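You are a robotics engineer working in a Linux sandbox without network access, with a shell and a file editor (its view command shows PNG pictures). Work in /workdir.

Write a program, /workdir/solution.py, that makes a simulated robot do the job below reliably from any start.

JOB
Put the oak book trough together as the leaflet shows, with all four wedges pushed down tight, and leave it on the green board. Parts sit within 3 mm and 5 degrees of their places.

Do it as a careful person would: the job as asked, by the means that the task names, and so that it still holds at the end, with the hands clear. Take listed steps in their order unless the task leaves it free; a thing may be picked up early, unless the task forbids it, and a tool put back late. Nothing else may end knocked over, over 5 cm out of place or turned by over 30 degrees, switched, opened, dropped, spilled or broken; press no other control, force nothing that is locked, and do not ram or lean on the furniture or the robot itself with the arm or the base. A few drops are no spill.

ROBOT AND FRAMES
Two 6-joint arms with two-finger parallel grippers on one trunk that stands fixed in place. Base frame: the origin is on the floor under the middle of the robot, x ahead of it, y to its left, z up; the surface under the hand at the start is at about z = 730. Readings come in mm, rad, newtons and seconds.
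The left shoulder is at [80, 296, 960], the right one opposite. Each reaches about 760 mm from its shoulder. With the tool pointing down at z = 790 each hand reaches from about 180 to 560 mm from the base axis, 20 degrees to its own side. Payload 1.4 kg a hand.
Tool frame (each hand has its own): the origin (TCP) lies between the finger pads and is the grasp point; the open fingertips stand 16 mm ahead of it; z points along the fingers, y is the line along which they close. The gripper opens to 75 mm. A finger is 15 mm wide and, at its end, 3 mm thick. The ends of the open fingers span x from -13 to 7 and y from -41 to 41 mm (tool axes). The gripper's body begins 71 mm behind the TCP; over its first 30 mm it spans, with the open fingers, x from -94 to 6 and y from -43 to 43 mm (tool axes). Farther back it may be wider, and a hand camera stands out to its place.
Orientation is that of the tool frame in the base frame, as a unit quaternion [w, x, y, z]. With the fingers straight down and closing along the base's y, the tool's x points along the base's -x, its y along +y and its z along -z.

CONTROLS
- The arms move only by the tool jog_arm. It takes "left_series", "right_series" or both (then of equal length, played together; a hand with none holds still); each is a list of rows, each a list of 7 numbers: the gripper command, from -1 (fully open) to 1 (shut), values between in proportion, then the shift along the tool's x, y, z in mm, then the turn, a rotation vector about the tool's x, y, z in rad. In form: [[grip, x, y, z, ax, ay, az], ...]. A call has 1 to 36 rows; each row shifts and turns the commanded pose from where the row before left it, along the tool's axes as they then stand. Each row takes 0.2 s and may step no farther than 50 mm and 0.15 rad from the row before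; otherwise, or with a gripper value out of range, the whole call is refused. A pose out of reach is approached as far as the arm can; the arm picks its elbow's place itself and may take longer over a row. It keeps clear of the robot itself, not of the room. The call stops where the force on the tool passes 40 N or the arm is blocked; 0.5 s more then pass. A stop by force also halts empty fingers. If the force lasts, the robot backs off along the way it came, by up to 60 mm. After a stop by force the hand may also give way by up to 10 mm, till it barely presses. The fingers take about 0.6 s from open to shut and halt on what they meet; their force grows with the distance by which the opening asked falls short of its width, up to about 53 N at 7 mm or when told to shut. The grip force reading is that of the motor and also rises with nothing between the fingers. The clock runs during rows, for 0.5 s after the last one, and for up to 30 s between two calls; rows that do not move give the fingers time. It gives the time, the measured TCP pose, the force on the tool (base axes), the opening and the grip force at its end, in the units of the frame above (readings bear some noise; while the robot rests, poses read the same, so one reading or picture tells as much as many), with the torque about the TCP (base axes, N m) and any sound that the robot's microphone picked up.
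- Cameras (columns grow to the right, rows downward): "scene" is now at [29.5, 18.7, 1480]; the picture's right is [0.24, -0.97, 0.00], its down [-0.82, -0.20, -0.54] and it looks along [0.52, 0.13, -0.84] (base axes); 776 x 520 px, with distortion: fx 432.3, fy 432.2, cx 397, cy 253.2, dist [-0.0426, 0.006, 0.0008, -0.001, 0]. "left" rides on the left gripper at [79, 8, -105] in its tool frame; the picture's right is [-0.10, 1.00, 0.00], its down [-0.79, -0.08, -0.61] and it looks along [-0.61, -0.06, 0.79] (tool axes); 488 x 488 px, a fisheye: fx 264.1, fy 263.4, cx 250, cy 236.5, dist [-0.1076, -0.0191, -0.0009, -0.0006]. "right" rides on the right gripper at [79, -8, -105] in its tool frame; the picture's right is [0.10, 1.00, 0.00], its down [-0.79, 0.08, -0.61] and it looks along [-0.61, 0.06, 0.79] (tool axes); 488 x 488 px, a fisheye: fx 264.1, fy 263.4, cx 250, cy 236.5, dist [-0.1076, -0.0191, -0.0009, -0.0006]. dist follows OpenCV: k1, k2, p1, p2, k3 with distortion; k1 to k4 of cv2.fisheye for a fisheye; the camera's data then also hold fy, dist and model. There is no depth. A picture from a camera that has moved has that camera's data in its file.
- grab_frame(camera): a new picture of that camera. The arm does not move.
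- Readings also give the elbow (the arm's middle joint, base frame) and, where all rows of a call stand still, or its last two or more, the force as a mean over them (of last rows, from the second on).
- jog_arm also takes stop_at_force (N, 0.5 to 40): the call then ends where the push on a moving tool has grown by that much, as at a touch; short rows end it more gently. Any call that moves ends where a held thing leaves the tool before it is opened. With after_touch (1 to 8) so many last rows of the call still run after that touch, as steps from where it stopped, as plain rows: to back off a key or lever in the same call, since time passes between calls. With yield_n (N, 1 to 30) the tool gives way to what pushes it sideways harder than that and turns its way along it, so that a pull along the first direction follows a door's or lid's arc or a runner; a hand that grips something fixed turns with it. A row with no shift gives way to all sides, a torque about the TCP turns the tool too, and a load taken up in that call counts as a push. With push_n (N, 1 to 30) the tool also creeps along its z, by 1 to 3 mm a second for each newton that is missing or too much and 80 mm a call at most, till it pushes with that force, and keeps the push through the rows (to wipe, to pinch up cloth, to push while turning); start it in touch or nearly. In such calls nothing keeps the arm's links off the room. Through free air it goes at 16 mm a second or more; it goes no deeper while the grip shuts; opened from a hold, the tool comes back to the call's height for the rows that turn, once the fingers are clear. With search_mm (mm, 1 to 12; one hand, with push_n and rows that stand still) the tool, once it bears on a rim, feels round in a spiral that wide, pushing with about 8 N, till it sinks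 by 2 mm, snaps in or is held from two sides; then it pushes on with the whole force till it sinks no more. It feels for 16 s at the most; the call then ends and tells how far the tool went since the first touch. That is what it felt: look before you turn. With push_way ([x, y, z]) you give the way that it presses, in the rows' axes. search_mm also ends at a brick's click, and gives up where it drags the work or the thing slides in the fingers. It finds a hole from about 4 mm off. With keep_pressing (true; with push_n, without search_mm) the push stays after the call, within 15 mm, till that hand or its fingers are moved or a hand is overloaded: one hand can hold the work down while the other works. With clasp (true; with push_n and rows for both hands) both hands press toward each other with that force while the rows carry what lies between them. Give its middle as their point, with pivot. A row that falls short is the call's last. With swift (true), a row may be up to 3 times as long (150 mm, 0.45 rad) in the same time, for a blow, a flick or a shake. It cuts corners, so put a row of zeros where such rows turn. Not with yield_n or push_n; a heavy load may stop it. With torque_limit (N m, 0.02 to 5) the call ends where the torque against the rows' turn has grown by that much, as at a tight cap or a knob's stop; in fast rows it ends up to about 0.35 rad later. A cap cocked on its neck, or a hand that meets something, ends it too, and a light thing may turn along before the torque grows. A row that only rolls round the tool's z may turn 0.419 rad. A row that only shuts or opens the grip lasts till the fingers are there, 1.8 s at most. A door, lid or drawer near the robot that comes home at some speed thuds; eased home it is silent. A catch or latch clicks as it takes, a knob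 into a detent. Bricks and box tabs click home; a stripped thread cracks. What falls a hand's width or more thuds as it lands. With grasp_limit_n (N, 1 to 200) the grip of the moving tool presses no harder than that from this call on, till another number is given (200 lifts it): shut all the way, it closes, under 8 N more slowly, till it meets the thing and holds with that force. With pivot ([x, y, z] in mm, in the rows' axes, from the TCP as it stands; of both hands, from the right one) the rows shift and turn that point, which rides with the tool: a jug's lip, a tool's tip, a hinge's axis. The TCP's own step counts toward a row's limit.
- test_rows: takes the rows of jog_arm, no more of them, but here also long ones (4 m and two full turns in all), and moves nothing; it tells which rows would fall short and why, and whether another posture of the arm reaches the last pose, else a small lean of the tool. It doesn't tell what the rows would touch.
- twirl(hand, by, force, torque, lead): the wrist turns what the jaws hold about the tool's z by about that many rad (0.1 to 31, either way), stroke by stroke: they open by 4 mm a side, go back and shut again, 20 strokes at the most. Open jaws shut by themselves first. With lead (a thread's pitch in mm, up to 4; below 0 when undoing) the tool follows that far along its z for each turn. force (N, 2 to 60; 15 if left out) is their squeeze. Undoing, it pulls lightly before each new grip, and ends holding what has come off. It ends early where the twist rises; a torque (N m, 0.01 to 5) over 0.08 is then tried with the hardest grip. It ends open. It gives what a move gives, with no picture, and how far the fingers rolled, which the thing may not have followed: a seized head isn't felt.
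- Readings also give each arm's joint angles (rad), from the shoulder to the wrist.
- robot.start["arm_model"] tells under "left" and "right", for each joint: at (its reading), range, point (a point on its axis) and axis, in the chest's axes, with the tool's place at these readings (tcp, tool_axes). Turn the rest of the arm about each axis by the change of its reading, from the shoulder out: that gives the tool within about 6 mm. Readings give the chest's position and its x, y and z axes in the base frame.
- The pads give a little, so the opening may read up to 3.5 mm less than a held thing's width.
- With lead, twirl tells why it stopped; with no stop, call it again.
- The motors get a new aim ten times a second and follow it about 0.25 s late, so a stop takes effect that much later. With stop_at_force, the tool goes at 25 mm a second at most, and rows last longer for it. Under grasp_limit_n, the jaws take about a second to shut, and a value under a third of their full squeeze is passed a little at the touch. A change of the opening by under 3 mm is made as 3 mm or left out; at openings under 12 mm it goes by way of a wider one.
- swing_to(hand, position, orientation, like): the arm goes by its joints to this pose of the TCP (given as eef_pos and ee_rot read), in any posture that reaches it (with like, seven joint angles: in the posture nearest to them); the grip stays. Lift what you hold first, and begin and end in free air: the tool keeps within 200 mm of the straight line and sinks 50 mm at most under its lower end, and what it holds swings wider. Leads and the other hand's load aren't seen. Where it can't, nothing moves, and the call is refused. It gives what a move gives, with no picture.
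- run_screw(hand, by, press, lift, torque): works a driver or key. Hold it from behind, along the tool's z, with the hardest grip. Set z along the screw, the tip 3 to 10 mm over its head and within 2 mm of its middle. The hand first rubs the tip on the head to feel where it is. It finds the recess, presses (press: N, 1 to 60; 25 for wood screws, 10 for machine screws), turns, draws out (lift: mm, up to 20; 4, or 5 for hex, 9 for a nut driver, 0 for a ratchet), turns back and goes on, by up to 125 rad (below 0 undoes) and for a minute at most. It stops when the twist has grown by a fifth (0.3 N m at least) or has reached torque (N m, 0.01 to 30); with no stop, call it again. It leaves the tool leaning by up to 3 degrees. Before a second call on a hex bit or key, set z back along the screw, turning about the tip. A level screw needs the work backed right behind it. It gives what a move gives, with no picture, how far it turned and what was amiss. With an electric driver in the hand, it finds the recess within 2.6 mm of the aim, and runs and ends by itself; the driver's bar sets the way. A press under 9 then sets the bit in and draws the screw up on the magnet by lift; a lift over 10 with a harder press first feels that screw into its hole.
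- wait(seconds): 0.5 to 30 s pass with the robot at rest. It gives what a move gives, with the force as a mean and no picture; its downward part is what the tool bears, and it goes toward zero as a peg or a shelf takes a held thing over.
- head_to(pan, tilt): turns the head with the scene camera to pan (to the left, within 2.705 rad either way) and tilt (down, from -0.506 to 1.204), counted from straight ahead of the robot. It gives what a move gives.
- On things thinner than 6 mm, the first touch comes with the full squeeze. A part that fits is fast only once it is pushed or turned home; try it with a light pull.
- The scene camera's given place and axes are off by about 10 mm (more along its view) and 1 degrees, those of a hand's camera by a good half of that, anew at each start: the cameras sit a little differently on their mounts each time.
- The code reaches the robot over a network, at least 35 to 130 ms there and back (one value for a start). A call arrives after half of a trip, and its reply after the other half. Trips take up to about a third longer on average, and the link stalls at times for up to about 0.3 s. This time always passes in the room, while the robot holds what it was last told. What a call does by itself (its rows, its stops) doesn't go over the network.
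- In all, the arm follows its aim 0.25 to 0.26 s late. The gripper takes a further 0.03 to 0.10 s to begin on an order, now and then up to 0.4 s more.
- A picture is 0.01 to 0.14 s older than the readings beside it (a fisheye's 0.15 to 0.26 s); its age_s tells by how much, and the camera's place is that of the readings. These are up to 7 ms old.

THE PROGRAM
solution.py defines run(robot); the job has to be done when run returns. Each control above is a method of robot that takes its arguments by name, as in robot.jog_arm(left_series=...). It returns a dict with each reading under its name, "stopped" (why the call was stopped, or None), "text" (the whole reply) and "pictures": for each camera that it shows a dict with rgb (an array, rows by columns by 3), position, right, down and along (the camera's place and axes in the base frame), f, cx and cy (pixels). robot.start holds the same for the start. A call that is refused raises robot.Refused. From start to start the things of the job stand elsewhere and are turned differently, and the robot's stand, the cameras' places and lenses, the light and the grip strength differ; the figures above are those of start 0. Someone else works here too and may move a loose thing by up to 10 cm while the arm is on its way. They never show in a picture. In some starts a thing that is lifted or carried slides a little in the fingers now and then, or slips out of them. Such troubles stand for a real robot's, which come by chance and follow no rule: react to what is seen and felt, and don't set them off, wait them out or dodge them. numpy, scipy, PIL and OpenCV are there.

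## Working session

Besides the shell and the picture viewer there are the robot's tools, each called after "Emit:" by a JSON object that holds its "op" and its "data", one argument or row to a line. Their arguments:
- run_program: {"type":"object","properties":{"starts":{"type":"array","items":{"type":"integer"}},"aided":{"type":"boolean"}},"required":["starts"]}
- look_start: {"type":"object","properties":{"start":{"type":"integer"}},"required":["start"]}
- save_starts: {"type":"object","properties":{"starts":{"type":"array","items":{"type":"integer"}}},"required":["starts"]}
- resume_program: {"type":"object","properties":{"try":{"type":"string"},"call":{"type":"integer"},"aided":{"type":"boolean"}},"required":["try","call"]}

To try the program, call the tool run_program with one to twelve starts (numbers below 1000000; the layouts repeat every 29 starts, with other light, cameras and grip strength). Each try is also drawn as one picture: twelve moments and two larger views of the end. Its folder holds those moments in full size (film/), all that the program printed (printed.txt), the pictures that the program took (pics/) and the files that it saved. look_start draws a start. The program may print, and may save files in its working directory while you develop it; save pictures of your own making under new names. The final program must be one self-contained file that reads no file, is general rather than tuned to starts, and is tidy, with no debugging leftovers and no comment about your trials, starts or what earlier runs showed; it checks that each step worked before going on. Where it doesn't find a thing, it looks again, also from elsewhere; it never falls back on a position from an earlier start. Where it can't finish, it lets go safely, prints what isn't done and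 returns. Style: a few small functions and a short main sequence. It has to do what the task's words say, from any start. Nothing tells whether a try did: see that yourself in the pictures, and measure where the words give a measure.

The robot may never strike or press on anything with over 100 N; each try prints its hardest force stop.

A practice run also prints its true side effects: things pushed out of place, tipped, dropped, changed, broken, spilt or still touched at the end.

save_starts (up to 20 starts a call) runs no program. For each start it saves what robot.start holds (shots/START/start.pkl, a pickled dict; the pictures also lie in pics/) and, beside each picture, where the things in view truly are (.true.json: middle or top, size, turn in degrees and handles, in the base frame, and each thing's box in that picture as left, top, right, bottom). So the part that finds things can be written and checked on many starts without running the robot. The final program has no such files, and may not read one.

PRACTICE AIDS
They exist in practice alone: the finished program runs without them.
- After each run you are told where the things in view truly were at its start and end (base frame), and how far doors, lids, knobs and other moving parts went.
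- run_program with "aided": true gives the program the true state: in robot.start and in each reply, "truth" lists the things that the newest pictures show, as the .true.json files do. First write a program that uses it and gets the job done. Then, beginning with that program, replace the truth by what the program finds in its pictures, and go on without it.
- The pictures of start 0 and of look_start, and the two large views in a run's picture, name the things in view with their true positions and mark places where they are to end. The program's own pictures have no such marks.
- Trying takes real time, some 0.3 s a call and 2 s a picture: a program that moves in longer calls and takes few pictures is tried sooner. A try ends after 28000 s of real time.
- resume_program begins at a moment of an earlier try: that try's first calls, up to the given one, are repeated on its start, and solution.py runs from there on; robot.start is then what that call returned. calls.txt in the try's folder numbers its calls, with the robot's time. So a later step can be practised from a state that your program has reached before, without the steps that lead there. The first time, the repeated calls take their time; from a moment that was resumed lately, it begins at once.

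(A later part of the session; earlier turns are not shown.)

View /tmp/a.png

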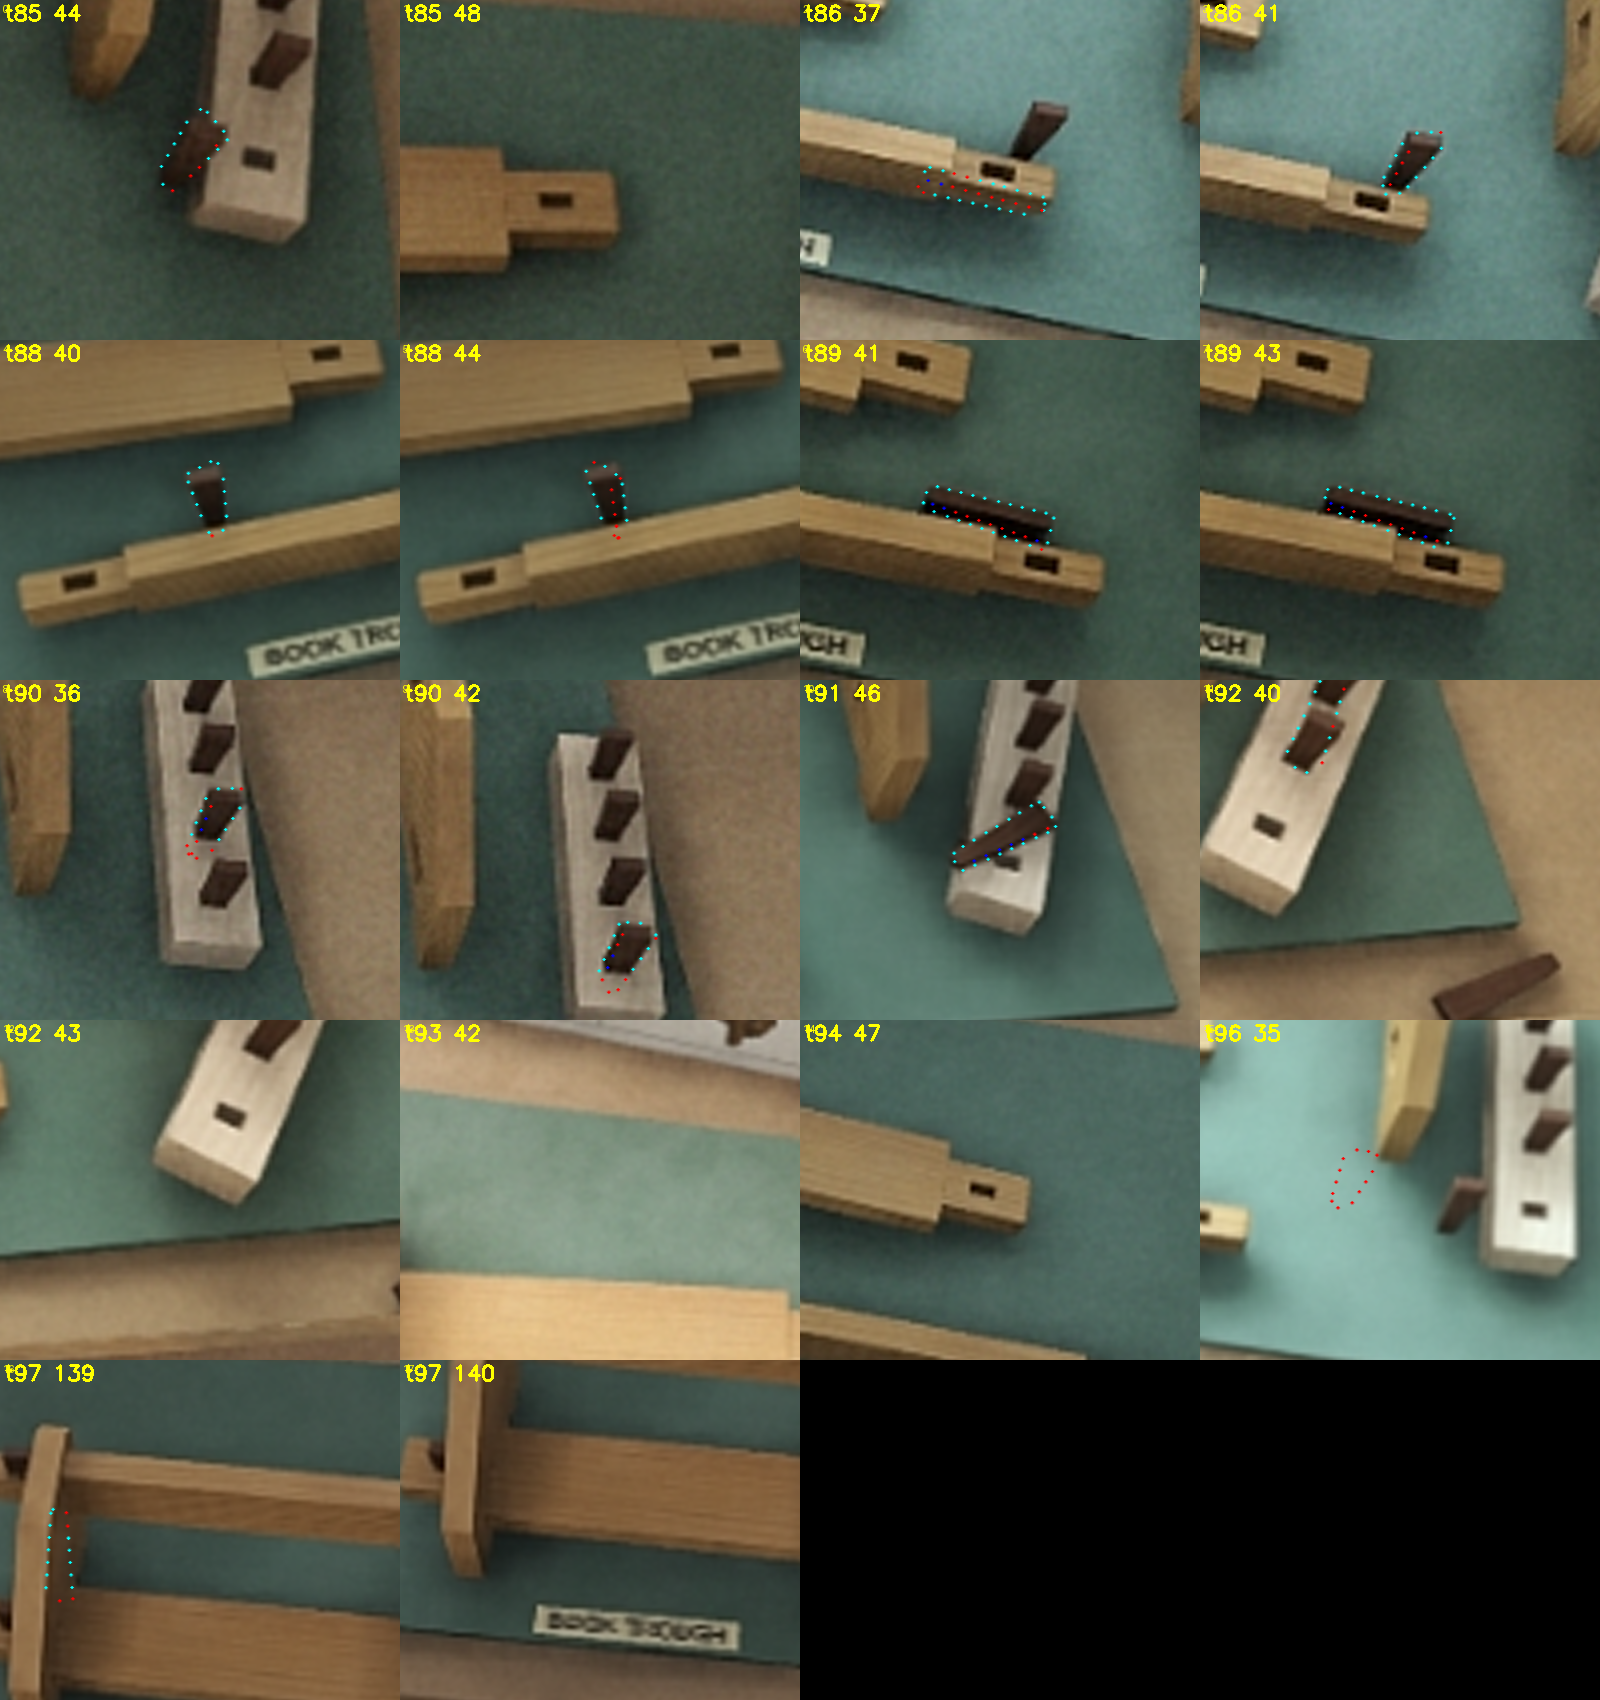

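```bash
cd /workdir/src; wc -l *.py; cat a_geom.py b_kit.py c_see.py
```

```text
  134 a_geom.py
   71 b_kit.py
  214 c_see.py
   39 d_kin.py
  233 e_hand.py
  152 f_bench.py
  131 f_find.py
  164 g_move.py
  256 h_grip.py
  180 i_join.py
  161 j_wedge.py
   83 z_main.py
 1818 total
import collections
import contextlib
import functools
import itertools

import cv2
import numpy as np
from scipy.spatial import ConvexHull
from scipy.spatial.distance import cdist
from scipy.spatial.transform import Rotation

# ---------------------------------------------------------------- poses (4 x 4, mm)

X, Y, Z = np.eye(3)
norm = np.linalg.norm


def pose(at=(0, 0, 0), turn=(0, 0, 0)):
    """A pose from a position and a rotation vector (rad) or matrix."""
    T = np.eye(4)
    T[:3, :3] = turn if np.ndim(turn) == 2 else Rotation.from_rotvec(turn).as_matrix()
    T[:3, 3] = at
    return T


def shift(x=0.0, y=0.0, z=0.0):
    return pose((x, y, z))


def spin(axis, degrees):
    return pose(turn=axis * np.radians(degrees))


def inv(T):
    return pose(-T[:3, :3].T @ T[:3, 3], T[:3, :3].T)


def apply(T, points):
    return np.asarray(points, float) @ T[:3, :3].T + T[:3, 3]


def rotvec(T):
    return Rotation.from_matrix(T[:3, :3]).as_rotvec()


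def gap(A, B):
    """Shift and turn (base axes) that take pose A to pose B."""
    return np.r_[B[:3, 3] - A[:3, 3], rotvec(B @ inv(A))]


def moved(T, step):
    """Pose T shifted and turned about its own origin (base axes)."""
    return pose(T[:3, 3] + step[:3], pose(turn=step[3:])[:3, :3] @ T[:3, :3])


def lever(arm):
    """Turns a small motion about one point into the same motion about a point `arm` from it."""
    return np.block([[np.eye(3), np.cross(np.eye(3), arm).T], [np.zeros((3, 3)), np.eye(3)]])


def between(A, B, step):
    """Poses along the straight way from A to B, about `step` mm apart."""
    change = gap(A, B)
    count = int(max(norm(change[:3]), 300 * norm(change[3:])) / step) + 1
    return [moved(A, change * k / count) for k in range(1, count + 1)]


def heading(T):
    return np.degrees(np.arctan2(T[1, 0] - T[0, 1], T[0, 0] + T[1, 1]))


# ---------------------------------------------------------------- shapes


def box(xs, ys, zs):
    return np.array(list(itertools.product(xs, ys, zs)), float)


def planes(corners):
    return np.unique(ConvexHull(corners).equations.round(6), axis=0)


def span(faces, origin, rays):
    """Where the rays enter and leave a convex body, in ray lengths."""
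    slope = rays @ faces[:, :3].T
    slope[np.abs(slope) < 1e-9] = 1e-9
    t = -(faces[:, :3] @ origin + faces[:, 3]) / slope
    return np.where(slope < 0, t, 0).max(1).clip(0), np.where(slope > 0, t, 1e9).min(1)


class Shape:
    """Convex solids less convex holes, with points sampled along their sharp edges."""

    def __init__(self, solids, holes=(), colour="oak", pitch=1.5):
        self.solids, self.holes = [planes(c) for c in solids], [planes(c) for c in holes]
        self.pieces, self.corners, self.colour, self.pitch = solids, np.vstack(solids), colour, pitch
        edges = [self.edges(c, 1) for c in solids] + [self.edges(c, -1) for c in holes]
        self.points, self.along, self.side_a, self.side_b = (np.vstack(e) for e in zip(*edges))

    def contains(self, points, margin=0.0):
        def within(bodies, grow):
            return sum(((points @ f[:, :3].T + f[:, 3] < grow).all(-1) for f in bodies), np.zeros(points.shape[:-1], bool))
        return within(self.solids, margin) & ~within(self.holes, -margin)

    def distance(self, points):
        return np.min([(points @ f[:, :3].T + f[:, 3]).max(1) for f in self.solids], axis=0)

    def edges(self, corners, sign):
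        """Point, direction and both face normals along the outer edges that this piece makes."""
        faces, rows = planes(corners), []
        on = np.abs(corners @ faces[:, :3].T + faces[:, 3]) < 1e-3
        for i, j in itertools.combinations(range(len(corners)), 2):
            shared = faces[on[i] & on[j], :3] * sign
            if len(shared) == 2:
                length = norm(corners[j] - corners[i])
                along, n = (corners[j] - corners[i]) / length, int(length / self.pitch)
                for k in range(n):
                    p = corners[i] + along * length * (k + 0.5) / n
                    rows += [(p, along, shared[0] * s, shared[1] * t) for s, t in ([(1, 1)] if sign > 0 else [(1, -1), (-1, 1)])]
        p, along, a, b = (np.array(c) for c in zip(*rows))
        probes = [self.contains(p + 0.05 * (a * s + b * t)) for s, t in ((-1, -1), (1, -0.9), (-0.9, 1), (1, 1))]
        keep = probes[0] & ~probes[1] & ~probes[2] & ~probes[3]
        return p[keep], along[keep], a[keep], b[keep]

    def first_hit(self, origin, rays):
        """How far along each ray (in ray lengths) the shape begins."""
        first = np.full(len(rays), np.inf)
        holes = [span(f, origin, rays) for f in self.holes]
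        for faces in self.solids:
            near, far = span(faces, origin, rays)
            for enter, leave in holes:
                near = np.where((enter <= near + 1e-4) & (leave > near) & (leave > enter), leave + 1e-4, near)
            first = np.where(near < far, np.minimum(first, near), first)
        return first


# ---------------------------------------------------------------- the kit
# Part axes, as in the finished trough: x to the back, y to the left, z up.

TABLE_Z, BOARD_Z = 730.0, 740.0
SHOULDER, TIP = 110.0, 164.0
ENTRY = TIP - SHOULDER
END_HALF = 9.0
SLOT_Y, SLOT_HALF = (126.2, 142.7), 4.2
MORTISE = {"shelf": (-21.0, 39.2), "rail": (45.2, 105.7)}
TENON = {"shelf": (16.0, 9.0), "rail": (9.0, 12.0)}
BODY = {"shelf": (29.0, 9.0), "rail": (9.0, 22.0)}
WEDGE_LENGTH, TIGHT = 64.0, 45.0
POCKETS = (-60, -20, 20, 60)
WEIGHT = {"shelf": 2.0, "rail": 1.5, "end": 1.8, "block": 1.1, "wedge": 0.05}


def bar_shape(kind):
    (w, h), (a, b) = BODY[kind], TENON[kind]
    tenons = np.vstack([box((-a, a), (1.5 - TIP, TIP - 1.5), (-b, b)), box((1.5 - a, a - 1.5), (-TIP, TIP), (1.5 - b, b - 1.5))])
    slots = [box((-SLOT_HALF, SLOT_HALF), np.multiply(SLOT_Y, s), (-b, b)) for s in (1, -1)]
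    return Shape([box((-w, w), (-SHOULDER, SHOULDER), (-h, h)), tenons], slots)


def end_shape():
    faces = (-END_HALF, END_HALF)
    outline = [(x, y, z) for x, z in ((-70, 0), (70, 0), (70, 125), (60, 135), (0, 135), (-70, 70)) for y in faces]
    holes = [np.vstack([box((-40, 40), faces, [0]), box((-40, 25), faces, [11.3])])]
    for kind, (x, z) in MORTISE.items():
        a, b = np.add(TENON[kind], 0.6)
        holes.append(box((x - a, x + a), faces, (z - b, z + b)))
    return Shape([np.array(outline, float)], holes)


SHAPES = {
    "board": Shape([box((-165, 165), (-380, 380), (-1, 0))], colour="green", pitch=4),
    "shelf": bar_shape("shelf"),
    "rail": bar_shape("rail"),
    "end": end_shape(),
    "block": Shape([box((-85, 85), (-22, 22), (0, 30))], colour="pale"),
    "wedge": Shape([np.vstack([box((-x, x), (-y, y), [z]) for x, y, z in
                               ((3, 4.1, 0), (3.8, 4.85, 0.8), (3.8, 8.35, 63.2), (3, 7.6, WEDGE_LENGTH))])], colour="dark", pitch=1),
}


def seat_of(kind):
    """Where a bar or the right end sits, in the axes of the left end."""
    if kind == "end":
        return shift(y=-2 * (SHOULDER + END_HALF))
    return shift(MORTISE[kind][0], -SHOULDER - END_HALF, MORTISE[kind][1])


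def slot_of(kind, side, depth=TIGHT, short=0.0):
    """A wedge whose tip is so far down its slot, in the axes of a bar that is so far short of home.

    At first its head leans away from the end; lower down its tip keeps away from the mortise's rim."""
    middle, lean = (np.interp(depth, (8, 22, TIGHT), values) for values in ((135.5, 136.6, 135.35), (7, 2, 3.2)))
    return shift(0, side * (middle + short / 2), TENON[kind][1]) @ spin(X, -lean * side) @ shift(z=-depth)


def finger_shape(sign):
    levels = [box((back, 7), (0, sign * thick), [z]) for z, back, thick in
              ((15, -6, 1.3), (-5, -22.5, 4.8), (-14, -28, 6.5), (-37, -43, 16), (-51.5, -57, 22), (-64, -57, 22))]
    return Shape([np.vstack(pair) for pair in zip(levels, levels[1:])], colour="grey")


FINGERS = {sign: finger_shape(sign) for sign in (1, -1)}
PALM = Shape([box((-94, 6), (-43, 43), (-101, -65))], pitch=10)
FINGER_POINTS = np.vstack([box(np.linspace(back, 7, int(-back / 12) + 2), (0, thick), [z]) for z, back, thick in
                           ((16, -7, 3), (6, -15, 4), (-5, -24, 5), (-15, -33, 7), (-26, -44, 12), (-38, -58, 17), (-52, -98, 22))])


# ---------------------------------------------------------------- seeing

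COARSE, FINE = (36, 24), (16, 10, 6, 4, 2.5, 2)


class Thing:
    """Something with a pose: a part, a hand or a camera. It moves with its parent."""

    def __init__(self, name, T, shape=None, parent=None):
        self.name, self.T, self.shape = name, T, shape
        self.parent, self.children = None, []
        self.found, self.in_view, self.handled = 0.0, 0, False
        self.attach(parent, 0, 0)

    def attach(self, parent, mm, degrees, frame=None):
        """From now on it rides on the parent, and may stray by so much along and about the frame's axes, else the base's."""
        if self.parent:
            self.parent.children.remove(self)
        if parent:
            parent.children.append(self)
        self.parent, self.slack = parent, np.r_[np.ones(3) * mm, np.ones(3) * np.radians(degrees)]
        self.pivot = None if frame is None else inv(self.T) @ frame

    def rest(self):
        if self.handled:
            self.attach(None, (3, 3, 0.4), (0.4, 0.4, 1.5))
        else:
            self.attach(None, (1.5, 1.5, 0), (0, 0, 1))

    def freedom(self, scale=1.0):
        frame = pose(self.at) if self.pivot is None else self.T @ self.pivot
        return lever(self.at - frame[:3, 3]) @ np.kron(np.eye(2), frame[:3, :3]) * self.slack * scale

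    def place(self, T):
        motion = T @ inv(self.T)
        for child in self.children:
            child.place(motion @ child.T)
        self.T = pose(T[:3, 3], rotvec(T))

    def lineage(self):
        return [self] + (self.parent.lineage() if self.parent else [])

    def family(self):
        return [self] + [t for child in self.children for t in child.family()]

    @property
    def at(self):
        return self.T[:3, 3]


def camera_pose(picture):
    T = pose(picture["position"], np.column_stack([picture[k] for k in ("right", "down", "along")]))
    return pose(T[:3, 3], rotvec(T))


class View:
    """A picture with its camera."""

    def __init__(self, picture, camera):
        self.lens, self.camera = picture, camera
        self.fisheye = picture["model"] == "fisheye"
        self.rgb = cv2.GaussianBlur(picture["rgb"].astype(np.float32), (0, 0), 0.6)
        if self.fisheye:
            grey = np.median(self.rgb[400:470, 215:285].reshape(-1, 3), axis=0) + 6
            self.rgb *= np.float32(grey[1] / grey) ** 0.8

    def project(self, points):
        """Pixels of base-frame points, and whether they fall inside the picture."""
        x, y, z = np.moveaxis(apply(inv(self.camera.T), points), -1, 0)
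        k, lens = self.lens["dist"], self.lens
        r = np.hypot(x, y) + 1e-9
        angle = np.arctan2(r, z)
        if self.fisheye:
            scale = angle * np.polyval([k[3], k[2], k[1], k[0], 1], angle ** 2) / r
            u, v = x * scale, y * scale
        else:
            x, y = x / np.maximum(z, 1), y / np.maximum(z, 1)
            r2 = x * x + y * y
            scale = np.polyval([k[4], k[1], k[0], 1], r2)
            u = x * scale + 2 * k[2] * x * y + k[3] * (r2 + 2 * x * x)
            v = y * scale + 2 * k[3] * x * y + k[2] * (r2 + 2 * y * y)
        u, v = lens["cx"] + lens["f"] * u, lens["cy"] + lens["fy"] * v
        rows, columns = self.rgb.shape[:2]
        inside = (angle < 1.03) & (u > 4) & (v > 4) & (u < columns - 5) & (v < rows - 5)
        return np.stack([u, v], -1), inside

    def sample(self, pixels):
        flat = pixels.reshape(len(pixels), -1, 2).astype(np.float32)
        return cv2.remap(self.rgb, flat, None, cv2.INTER_CUBIC, borderMode=cv2.BORDER_REPLICATE).reshape(pixels.shape[:-1] + (3,)).clip(0)


def likeness(rgb, colour):
    """0 to 1: how well pixels go with a material."""
    red, green, blue = np.moveaxis(np.log(rgb + 6), -1, 0)

    def above(value, level, width):
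        return 0.5 + 0.5 * np.tanh((value - level) / width)
    if colour == "green":
        return above(green - red, 0.07, 0.07) * above(2 * green - red - blue, 0.12, 0.06)
    if colour == "oak":
        depth = np.clip((5.75 - green) / 0.75, 0.4, 1)  # bright light washes the colour out
        return above((red - green) / depth, 0.0, 0.07) * above((red - blue) / depth, 0.25, 0.15)
    if colour == "pale":
        return above(red - green, -0.04, 0.05) * above(red, 4.2, 0.3)
    if colour in ("dark", "drab"):
        return above(red - green, 0.1 if colour == "dark" else -0.08, 0.1) * above(-green, -4.5, 0.3)
    return above(-np.abs(red - blue), -0.3, 0.1) * above(-np.abs(red - green), -0.17, 0.06) * above(-green, -4.7, 0.3)


def visible_edges(view, thing, blockers):
    """Indices of the thing's edge points that the camera sees, and which of them lie on its outline."""
    shape, eye = thing.shape, apply(inv(thing.T), view.camera.at)
    to_eye = eye - shape.points
    distance = norm(to_eye, axis=1)
    a, b = ((side * to_eye).sum(1) / distance for side in (shape.side_a, shape.side_b))
    outline = (np.maximum(a, b) > 0.02) & (np.minimum(a, b) <= 0.02)
    crease = (np.minimum(a, b) > 0.2) & ((shape.side_a * shape.side_b).sum(1) < 0.5)
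    points = apply(thing.T, shape.points)
    length = shape.pitch * view.lens["f"] / distance * norm(np.cross(shape.along, to_eye), axis=1) / distance
    spaced = np.diff(np.floor(np.cumsum(length) / 3), prepend=-1) > 0
    index = np.flatnonzero((outline | crease) & spaced & view.project(points)[1])
    for T, blocker in blockers:
        local = inv(T)
        origin = apply(local, view.camera.at)
        index = index[blocker.first_hit(origin, apply(local, points[index]) - origin) > 1 - 0.6 / distance[index]]
    return index, outline[index]


def match_edges(view, thing, index, outline, reach):
    """For each edge point: where it is, its miss in pixels, the miss's change per mm, and a weight."""
    shape, R = thing.shape, thing.T[:3, :3]
    points = apply(thing.T, shape.points[index])
    pixels = view.project(points)[0]
    rate = np.stack([view.project(points + 0.1 * axis)[0] - pixels for axis in (X, Y, Z)], -1) / 0.1
    along = np.einsum("nij,nj->ni", rate, shape.along[index] @ R.T)
    along /= norm(along, axis=1, keepdims=True) + 1e-9
    out = along[:, ::-1] * [1, -1]
    bulge = np.einsum("nij,nj->ni", rate, (shape.side_a[index] + shape.side_b[index]) @ R.T)
    out *= np.where((out * bulge).sum(1) < 0, -1, 1)[:, None]
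    steps = np.arange(-reach - 2, reach + 2.1, 0.5)
    line = pixels[:, None] + steps[:, None] * out[:, None]
    profile = sum(view.sample(line + s * along[:, None]) for s in (-1.2, 0, 1.2)) / 3
    slope = norm(profile[:, 5:-3] - profile[:, 3:-5], axis=2)
    like = likeness(profile, shape.colour)
    inner, outer = like[:, :-8], like[:, 8:]
    fits = np.where(outline[:, None], inner * (1 - 0.8 * outer), 0.3 * np.minimum(inner, outer))
    contrast = slope / (norm(profile[:, 4:-4], axis=2) + 30)
    peak = np.zeros(slope.shape, bool)
    peak[:, 1:-1] = (slope[:, 1:-1] >= slope[:, :-2]) & (slope[:, 1:-1] > slope[:, 2:])
    quality = peak * fits * np.clip((contrast - 0.02) / 0.08, 0, 1)
    best = (quality * np.sqrt(contrast) * np.exp(-0.5 * (steps[4:-4] / (0.7 * reach)) ** 2)).argmax(1).clip(1, slope.shape[1] - 2)
    n = np.arange(len(best))
    left, mid, right = slope[n, best - 1], slope[n, best], slope[n, best + 1]
    miss = steps[4:-4][best] + 0.25 * (left - right) / np.minimum(left - 2 * mid + right, -1e-6)
    rate = np.einsum("ni,nij->nj", out, rate)
    near = np.hypot(1, 0.25 * norm(rate, axis=1))  # close to the lens, the shape's own errors show
    return points, miss.clip(-reach, reach) / near, rate / near[:, None], quality[n, best]


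def edge_misses(views, things, freedom, blockers, reach):
    """The edge points' misses, how the free motions change them, their weights, and a count of hits for each thing."""
    solid = [(t.T, t.shape) for t in [*things, *blockers]]
    rows, misses, weights, tally = [np.zeros((0, 6 * len(freedom)))], [[]], [[]], {t: np.zeros(2) for t in things}
    for view, thing in itertools.product(views, things):
        index, outline = visible_edges(view, thing, solid)
        if len(index):
            points, miss, rate, weight = match_edges(view, thing, index, outline, reach)
            if view.fisheye == views[0].fisheye:
                tally[thing] += ((weight > 0.05) & (np.abs(miss) < 1.3) & outline).sum(), outline.sum()
            signs = {f: (f in thing.lineage()) - (f in view.camera.lineage()) for f in freedom}
            rows.append(np.hstack([s * np.hstack([rate, np.cross(points - f.at, rate)]) @ freedom[f] for f, s in signs.items()]))
            misses.append(miss)
            weights.append(weight)
    return np.vstack(rows), np.concatenate(misses), np.concatenate(weights), tally


def fit(views, things, freedom, blockers=(), reaches=FINE):
    """Moves the things in `freedom` till the edges agree with the pictures.

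    Notes on each thing how much of its outline is in view and what share of that was found; gives the share over all."""
    free = list(freedom)
    total = np.zeros(6 * len(free))
    for reach in reaches:
        for _ in range(4):
            J, miss, weight, tally = edge_misses(views, things, freedom, blockers, reach)
            step = np.zeros(len(total))
            for scale in reach * np.array([0.8, 0.5, 0.35, 0.25]):
                w = weight / (1 + ((miss - J @ step) / scale) ** 2) ** 2 / (reach / 2) ** 2
                step = np.linalg.solve(J.T @ (J * w[:, None]) + np.eye(len(step)), J.T @ (w * miss) - total)
            total += step
            for f, change in zip(free, step.reshape(-1, 6)):
                f.place(moved(f.T, freedom[f] @ change))
            if np.abs(J @ step).max(initial=0) < reach / 4:
                break
    for thing, (found, seen) in tally.items():
        thing.found, thing.in_view = found / max(seen, 1), seen
    found, seen = sum(tally.values())
    return found / max(seen, 1)


def best_fit(views, things, thing, seeds, scale, blockers, passes=(COARSE, FINE), enough=0.85):
    """Fits one thing from several first guesses and keeps the best."""
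    results = []
    for seed in seeds:
        thing.place(seed)
        shares = [fit(views, things, {thing: thing.freedom(scale)}, blockers, reaches) for reaches in passes]
        results.append((shares[-1] * min(1, sum(t.in_view for t in things) / 12), thing.T))
        if results[-1][0] > enough:
            break
    share, T = max(results, key=lambda r: r[0])
    thing.place(T)
    return share
```

```bash
cd /workdir/src; cat f_bench.py f_find.py; cat /tmp/g6.py
```

```text
# ---------------------------------------------------------------- the bench: what is where

# The point that a joined part turns about.
PIVOTS = {"shelf": (0, 119, 0), "rail": (0, 119, 0), "end": (-21, 0, 39), "wedge": (0, 0, 36)}
# For each kind of joint: how far it may stray between two looks, and its lower and upper limits (mm, degrees).
PLAY = {"loose": ((0.2, 1, 0.2, 1, 0.3, 1), (-0.3, -48, -0.3, -4, -2, -4), (0.3, 0, 0.3, 4, 2, 4)),
        "wedged": ((0.2, 0.4, 0.2, 1, 0.3, 0.7), (-0.3, -2, -0.3, -4, -2, -3), (0.3, 0, 0.3, 4, 2, 3)),
        "framed": ((0.2, 0.4, 0.2, 0.1, 0.3, 0.1), (-0.4, -2.5, -0.4, -0.2, -1, -0.2), (0.4, 2.5, 0.4, 0.2, 1, 0.2)),
        "pocket": ((0.1,) * 6, (-0.2,) * 6, (0.2,) * 6),
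        "slot": ((0.2, 0.3, 0.4, 0.7, 0.4, 0.5), (-0.4, -1, -2, -4, -2, -3), (0.4, 1.5, 40, 4, 2, 3))}


def misfit(part, target, point=(0, 0, 0)):
    """How far a point of the part is from where the target pose has it, and its turn in degrees, in the target's axes."""
    off = inv(target) @ part.T
    return np.r_[apply(off, point) - point, np.degrees(rotvec(off))]


def sunk(bar, end, side):
    """How far the bar's tenon on that side (1: left) reaches into or through the end."""
    return END_HALF + side * apply(inv(end.T) @ bar.T, (0, side * TIP, 0))[1]


def share_found(things):
    """What share of these things' outlines the last pictures showed, and how much of them was in view."""
    in_view = sum(t.in_view for t in things)
    return sum(t.found * t.in_view for t in things) / max(in_view, 1), in_view


class Bench:
    """The robot's hands and cameras, the board and the parts."""

    def __init__(self, robot):
        self.robot = robot
        self.left, self.right = self.hands = Hand(robot, "left"), Hand(robot, "right")
        self.left.other, self.right.other = self.right, self.left
        self.head = Thing("head", camera_pose(robot.start["pictures"]["scene"]))
        self.head.attach(None, 0.5, 0.05)
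        self.head.camera = Thing("scene", self.head.T, parent=self.head)
        self.board = Thing("board", shift(z=BOARD_Z), SHAPES["board"])
        self.parts = [Thing(name, np.eye(4), SHAPES[name]) for name in ("shelf", "rail", "end", "end", "block")]
        self.shelf, self.rail, *self.ends, self.block = self.parts
        self.bars = self.shelf, self.rail
        self.wedges = [Thing("wedge", shift(x, 0, 5), SHAPES["wedge"]) for x in POCKETS]
        self.parts += self.wedges
        self.joints = {wedge: (self.block, wedge.T) for wedge in self.wedges}
        self.tight, self.lost, self.views, self.block_home = [], [], [], None
        self.relink()

    def seats(self, part):
        """Where a part can be joined: each host with the part's pose in its axes."""
        if part in self.wedges:
            return [(self.block, shift(x, 0, 5)) for x in POCKETS] + [(bar, slot_of(bar.name, s)) for bar in self.bars for s in (1, -1)]
        if part is self.ends[1]:
            return [(self.shelf, inv(seat_of("shelf")) @ seat_of("end"))]
        return [(self.ends[0], seat_of(part.name))] if part in self.bars else []

    def wedge_in(self, bar, side):
        return next((w for w in self.wedges if self.host(w) is bar and self.joints[w][1][1, 3] * side > 0), None)

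    def host(self, part):
        return self.joints.get(part, [None])[0]

    def height(self, wedge):
        """How far a wedge stands above its seat."""
        host, seat = self.joints[wedge]
        return misfit(wedge, host.T @ seat)[2]

    def joint(self, part):
        """A joined part's host, its seat there and its play. Between two standing ends the rail keeps parallel to the shelf."""
        host, seat = self.joints[part]
        if part in self.wedges:
            return host, seat, PLAY["pocket" if host is self.block else "slot"]
        if part is self.rail and self.ends[1] in self.joints and self.right.load is not self.ends[1]:
            return self.shelf, inv(seat_of("shelf")) @ seat, PLAY["framed"]
        return host, seat, PLAY["wedged" if self.wedge_in(part, 1) in self.tight else "loose"]

    def view(self, camera):
        return View(self.robot.grab_frame(camera=camera.name)["pictures"][camera.name], camera)

    def blockers(self):
        return [t for hand in self.hands for t in (hand.palm, *hand.fingers.values())]

    def relink(self):
        """Hangs each part on what bears it: a hand, a part that it is joined to, or the board."""
        loads = {hand.load: hand for hand in self.hands if hand.load}
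        joints = {part: self.joint(part) for part in self.joints}
        for part in self.parts:
            part.attach(None, 0, 0)
        hung = list(loads)
        for root in list(loads) + self.parts:
            if root in loads:
                give = 0.1 if loads[root].firm else 1.5
                root.attach(loads[root], (give, 0.4, give), (0.5, give, 0.5), loads[root].T)
            elif root in hung:
                continue
            else:
                root.rest()
                hung.append(root)
            chain = [] if root in self.wedges else [root]
            for near in chain:
                for part, (host, seat, (stray, *limits)) in joints.items():
                    far = {part: host, host: part}.get(near)
                    if far and far not in hung:
                        point = PIVOTS[part.name]
                        frame = host.T @ seat @ pose(point)
                        off = misfit(part, host.T @ seat, point).clip(*limits)
                        motion = frame @ pose(off[:3], np.radians(off[3:])) @ inv(part.T @ pose(point))
                        far.place((motion if far is part else inv(motion)) @ far.T)
                        far.attach(near, stray[:3], stray[3:], frame)
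                        hung.append(far)
                        chain.append(far)

    def look(self, *eyes):
        """Takes pictures with these hands or the head, and brings their poses and those of the parts in line with them."""
        views = self.views = [self.view(eye.camera) for eye in eyes]
        hands = [hand for hand in self.hands if hand in eyes or hand.load]
        for hand in hands:
            hand.expect()
        self.relink()
        free = sorted({*eyes, *hands, *self.parts}, key=lambda t: (len(t.lineage()), t.name))

        def restore(state):
            for thing, (T, thing.found, thing.in_view) in state.items():
                thing.place(T)

        def explain(scale, reaches):
            share = fit(views, [self.board] + self.parts, {t: t.freedom(scale) for t in free}, self.blockers(), reaches)
            return share, {t: (t.T, t.found, t.in_view) for t in free}
        before = {t: (t.T, t.found, t.in_view) for t in free}
        share, best = explain(1, FINE)
        if share < 0.85:
            restore(before)
            other_share, other = explain(2.5, COARSE + FINE)
            share, best = (other_share, other) if other_share > share + 0.03 else (share, best)
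        restore(best)
        for root, drop in itertools.product([p for p in self.parts if p.parent not in self.parts], (0, 18, 36)):
            found, in_view = share_found(root.family())
            may_slide = root.parent and root not in self.wedges
            if found < 0.7 and in_view > 30 and (may_slide or not (drop or root.parent and root.parent.firm)):  # it may have been pushed, or have slid in the fingers
                root.place(shift(z=-drop) @ root.T)
                others = [p for p in self.parts if p not in root.family()]
                fit(views, root.family(), {root: root.freedom(8)}, others + self.blockers(), COARSE + FINE)
                other_share, other = explain(1, FINE[2:])
                if other_share > share and (np.array(share_found(root.family())) > (found + 0.15, 0.7 * in_view)).all():
                    share, best = other_share, other
                restore(best)
        for hand in hands:
            hand.learn(share > 0.8 and not hand.load)
        return share


# ---------------------------------------------------------------- finding things with no first guess

LIES = {
    "shelf": [shift(z=9), shift(z=29) @ spin(Y, 90)],
    "rail": [shift(z=22), shift(z=9) @ spin(Y, 90)],
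    "end": [np.eye(4), pose((0, 65, 9), X * np.pi / 2), pose((0, -65, 9), -X * np.pi / 2)],
    "block": [np.eye(4)],
    "wedge": [np.eye(4), pose((-32, 0, 3.8), Y * np.pi / 2), *(shift(0, 32 * s, 4.8) @ spin(X, 86.8 * s) for s in (1, -1))],
}
# Where to look, in the board's axes: on it, and beside it clear of its edge's shadow.
REGION = np.vstack([box(range(-160, 161, 4), range(-376, 377, 4), [0]),
                    *(box(range(-160, 161, 4), side * np.arange(400, 461, 4), [TABLE_Z - BOARD_Z]) for side in (1, -1))])


def flat(T):
    """The pose on the board under pose T, with the same heading."""
    return shift(*T[:2, 3], BOARD_Z) @ spin(Z, heading(T))


def plane_map(view, colour, centre, blockers):
    """How well each spot on the board's plane, 2 mm apart, shows a material; what is known to hide it counts as not."""
    corner = np.array([centre[0] - 400, centre[1] - 700, BOARD_Z])
    spots = corner + 2.0 * np.stack([*np.mgrid[:400, :700], np.zeros((400, 700))], -1)
    pixels, inside = view.project(spots)
    like = (likeness(view.sample(pixels), colour) * inside).astype(np.float32)
    eye = view.camera.at
    for thing in blockers:
        for corners in thing.shape.pieces:
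            points = apply(thing.T, corners)
            if points[:, 2].max() < eye[2] - 10:
                shadow = eye + (points - eye) * ((eye[2] - BOARD_Z) / (eye[2] - points[:, 2:]))
                cv2.fillConvexPoly(like, cv2.convexHull(((shadow - corner)[:, 1::-1] / 2).round().astype(np.int32)), 0)
    return cv2.GaussianBlur(like, (0, 0), 0.8), corner


def guesses(view, part, lie, like, corner, region):
    """The likeliest poses of a part that lies in the given way, by its outline in a plane map."""
    shape, eye = part.shape, view.camera.at
    some, middle = slice(None, None, max(1, len(shape.points) // 110)), apply(lie, shape.corners.mean(0))

    def at(points, values=like):
        shadow = eye[:2] + (points[..., :2] - eye[:2]) * ((eye[2] - BOARD_Z) / (eye[2] - points[..., 2:]))
        cells = ((shadow - corner[:2]) / 2 + 0.5).astype(int)
        return values[cells[..., 0].clip(0, like.shape[0] - 1), cells[..., 1].clip(0, like.shape[1] - 1)]
    places = region + [0, 0, middle[2]]
    places = places[(at(places) > 0.5) & (at(places, cv2.blur(like, (61, 61))) < 0.85)]
    results, widest = [], 180 if part.name in ("end", "wedge") else 90
    for yaw in np.arange(-widest, widest, 600 / np.ptp(shape.corners, axis=0).max()):
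        T = spin(Z, yaw) @ pose(-middle) @ lie
        likely = places[at(places[:, None] + 0.8 * apply(T, shape.corners[::2])).mean(1) > 0.6]
        points, a, b = apply(T, shape.points[some]), shape.side_a[some] @ T[:3, :3].T, shape.side_b[some] @ T[:3, :3].T
        outline = ((eye - likely) @ a.T > 0) != ((eye - likely) @ b.T > 0)
        edge = likely[:, None] + points
        score = ((at(edge - 2.5 * (a + b)) - at(edge + 3.5 * (a + b))) * outline).sum(1) / outline.sum(1)
        results += [(score[k], pose(likely[k]) @ T) for k in np.argsort(-score)[:20]]
    best = []
    for _, T in sorted(results, key=lambda r: -r[0])[:200]:
        if len(best) < 4 and all(np.abs(apply(T, shape.corners) - apply(B, shape.corners)).max() > 15 for B in best):
            best.append(T)
    return best


def search(bench, view, part):
    """Looks for a part where it was or in a seat close by, then round there, then all over. Gives whether it was found."""
    others = [p for p in bench.parts if p not in part.family()]
    known = [p for p in others if p.found > 0.6 or (p in bench.wedges and p.parent in others and p.parent.found > 0.6)] + bench.blockers()
    before, small, region = part.T, part in bench.wedges, apply(bench.board.T, REGION)
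    seats = [host.T @ seat for host, seat in bench.seats(part) if small and norm((host.T @ seat - before)[:2, 3]) < 45]
    free = [T for T in seats if T[2, 3] > BOARD_Z and all(norm(w.at - T[:3, 3]) > 19 for w in bench.wedges if w in known)]
    nearby = [before] + [T @ shift(z=up) for T in free for up in (0, 15)]

    def within(mm):
        yield from nearby
        like, corner = plane_map(view, "drab" if small else part.shape.colour, bench.board.at, known)
        for lie in [inv(flat(before)) @ before] * (part in bench.bars and bool(part.children)) + LIES[part.name]:
            yield from guesses(view, part, lie, like, corner, region[norm(region - before[:3, 3], axis=1) < mm])
    part.rest()
    for seeds, least in ((nearby, 0.65 if small and part in bench.joints else 0.88), (within(170), 0.78), (within(np.inf), 0.85 if small else 0.7)):
        part.found = best_fit([view], [part], part, seeds, 3, known + part.family()[1:], [(6, 4, 3, 2, 2)], enough=0.9)
        if part.found > least:
            part.place(part.T @ spin(Z, 180 * (small and abs(heading(inv(before) @ part.T)) > 90)))
            return True
    part.place(before)
    part.found = 0
    return False


def rejoin(bench):
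    """Works out from where the parts are which of them are joined."""
    bench.joints = {}
    for part in bench.parts:
        for host, seat in bench.seats(part):
            _, low, high = PLAY["slot" if part in bench.wedges else "loose"]
            off = misfit(part, host.T @ seat, PIVOTS[part.name])
            if np.abs(off - off.clip(low, high)).max() < 5:
                bench.joints[part] = host, seat
    bench.tight = [w for w in bench.tight if bench.host(w) in bench.bars]
    bench.relink()


def find_board(bench, view):
    like, corner = plane_map(view, "green", (480, 0), [])
    results = []
    for yaw in range(-30, 31, 2):
        stencil = np.zeros((360, 480), np.float32)
        for grow, value in ((25, -1), (0, 1)):
            corners = apply(spin(Z, yaw), box((-165 - grow, 165 + grow), (-380 - grow, 380 + grow), [0]))
            cv2.fillConvexPoly(stencil, cv2.convexHull((corners[:, 1::-1] / 2 + (240, 180)).astype(np.int32)), value)
        score = cv2.filter2D(like, -1, stencil, borderType=cv2.BORDER_CONSTANT) / (stencil > 0).sum()
        cell = np.unravel_index(score.argmax(), score.shape)
        results.append((score.max(), pose(corner + 2 * np.r_[cell, 0]) @ spin(Z, yaw)))
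    score, T = max(results, key=lambda r: r[0])
    bench.board.place(T)
    bench.board.rest()
    freedom = {bench.board: bench.board.freedom(20), bench.head: bench.head.freedom(20)}
    return score > 0.4 and fit([view], [bench.board], freedom, bench.blockers(), (16,) + FINE) > 0.5


def locate_hand(bench, hand):
    """Finds how the camera sits on the gripper from the fingers in its picture, then the hand's true pose from the board and the parts."""
    view = bench.view(hand.camera)
    seeds = [hand.T @ pose(off) @ inv(hand.T) @ hand.camera.T for off in (0 * X, 7 * X, -7 * X, 7 * Z, -7 * Z, 6 * Y, -6 * Y)]
    if best_fit([view], list(hand.fingers.values()), hand.camera, seeds, 1, [hand.palm], enough=0.92) < 0.6:
        return False
    seeds = [moved(hand.T, np.r_[0, 0, 0, 0.07 * axis]) for axis in (0 * Y, Y, -Y, X, -X, Z, -Z)]
    if best_fit([view], [bench.board] + bench.parts, hand, seeds, 2.5, bench.blockers()) < 0.6:
        return False
    hand.learn(True)
    return True
exec(open('/workdir/dev/lib.py').read())
import re,os; ims=[]
for d in sorted(glob.glob('/workdir/runs/03[4-9]_*')+glob.glob('/workdir/runs/04*')):
    fs=sorted(glob.glob(d+'/s[0-9][0-9][0-9].pkl'))[1:3]
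    for f in fs:
        state,pics=pickle.load(open(f,'rb')); r=FakeRobot(pics); b,_=decode(state,r)
        loose=[w for w in b.wedges if w not in b.joints and all(h.load is not w for h in b.hands)]
        if not loose: continue
        w=loose[0]; k=int(f[-7:-4]); v=b.view(b.head.camera)
        tr=[np.array(m.group(2).split(),float) for l in open(d+'/truth.txt') if (m:=re.match(r'(\d+) \S+ dark wedge \[(.*?)\]',l)) and 3<int(m.group(1))<=k]
        w.place(shift(z=BOARD_Z-apply(w.T,w.shape.corners)[:,2].min())@w.T); w.found=0
        t=time.time(); ok=search(b,v,w); c=apply(w.T,(0,0,32))
        print(d[-11:],k,ok,'%.2f/%d'%(w.found,w.in_view),c.round(),'up' if w.T[2,2]>.7 else 'flat','err %.0f'%min(norm(c-x) for x in tr),'last',tr[-1],'%.1fs'%(time.time()-t))
        if min(norm(c-x) for x in tr)>10:
            px=(v.project(np.array([(c+tr[-1])/2]))[0][0]*4).astype(int); im=overlay(v,[w],b.blockers(),4)[px[1]-170:px[1]+170,px[0]-200:px[0]+200].copy(); cv2.putText(im,d[-3:]+' %d'%k,(5,20),0,0.7,(255,255,0),2); ims.append(im)
mont(ims,'/tmp/a.png',4)
```

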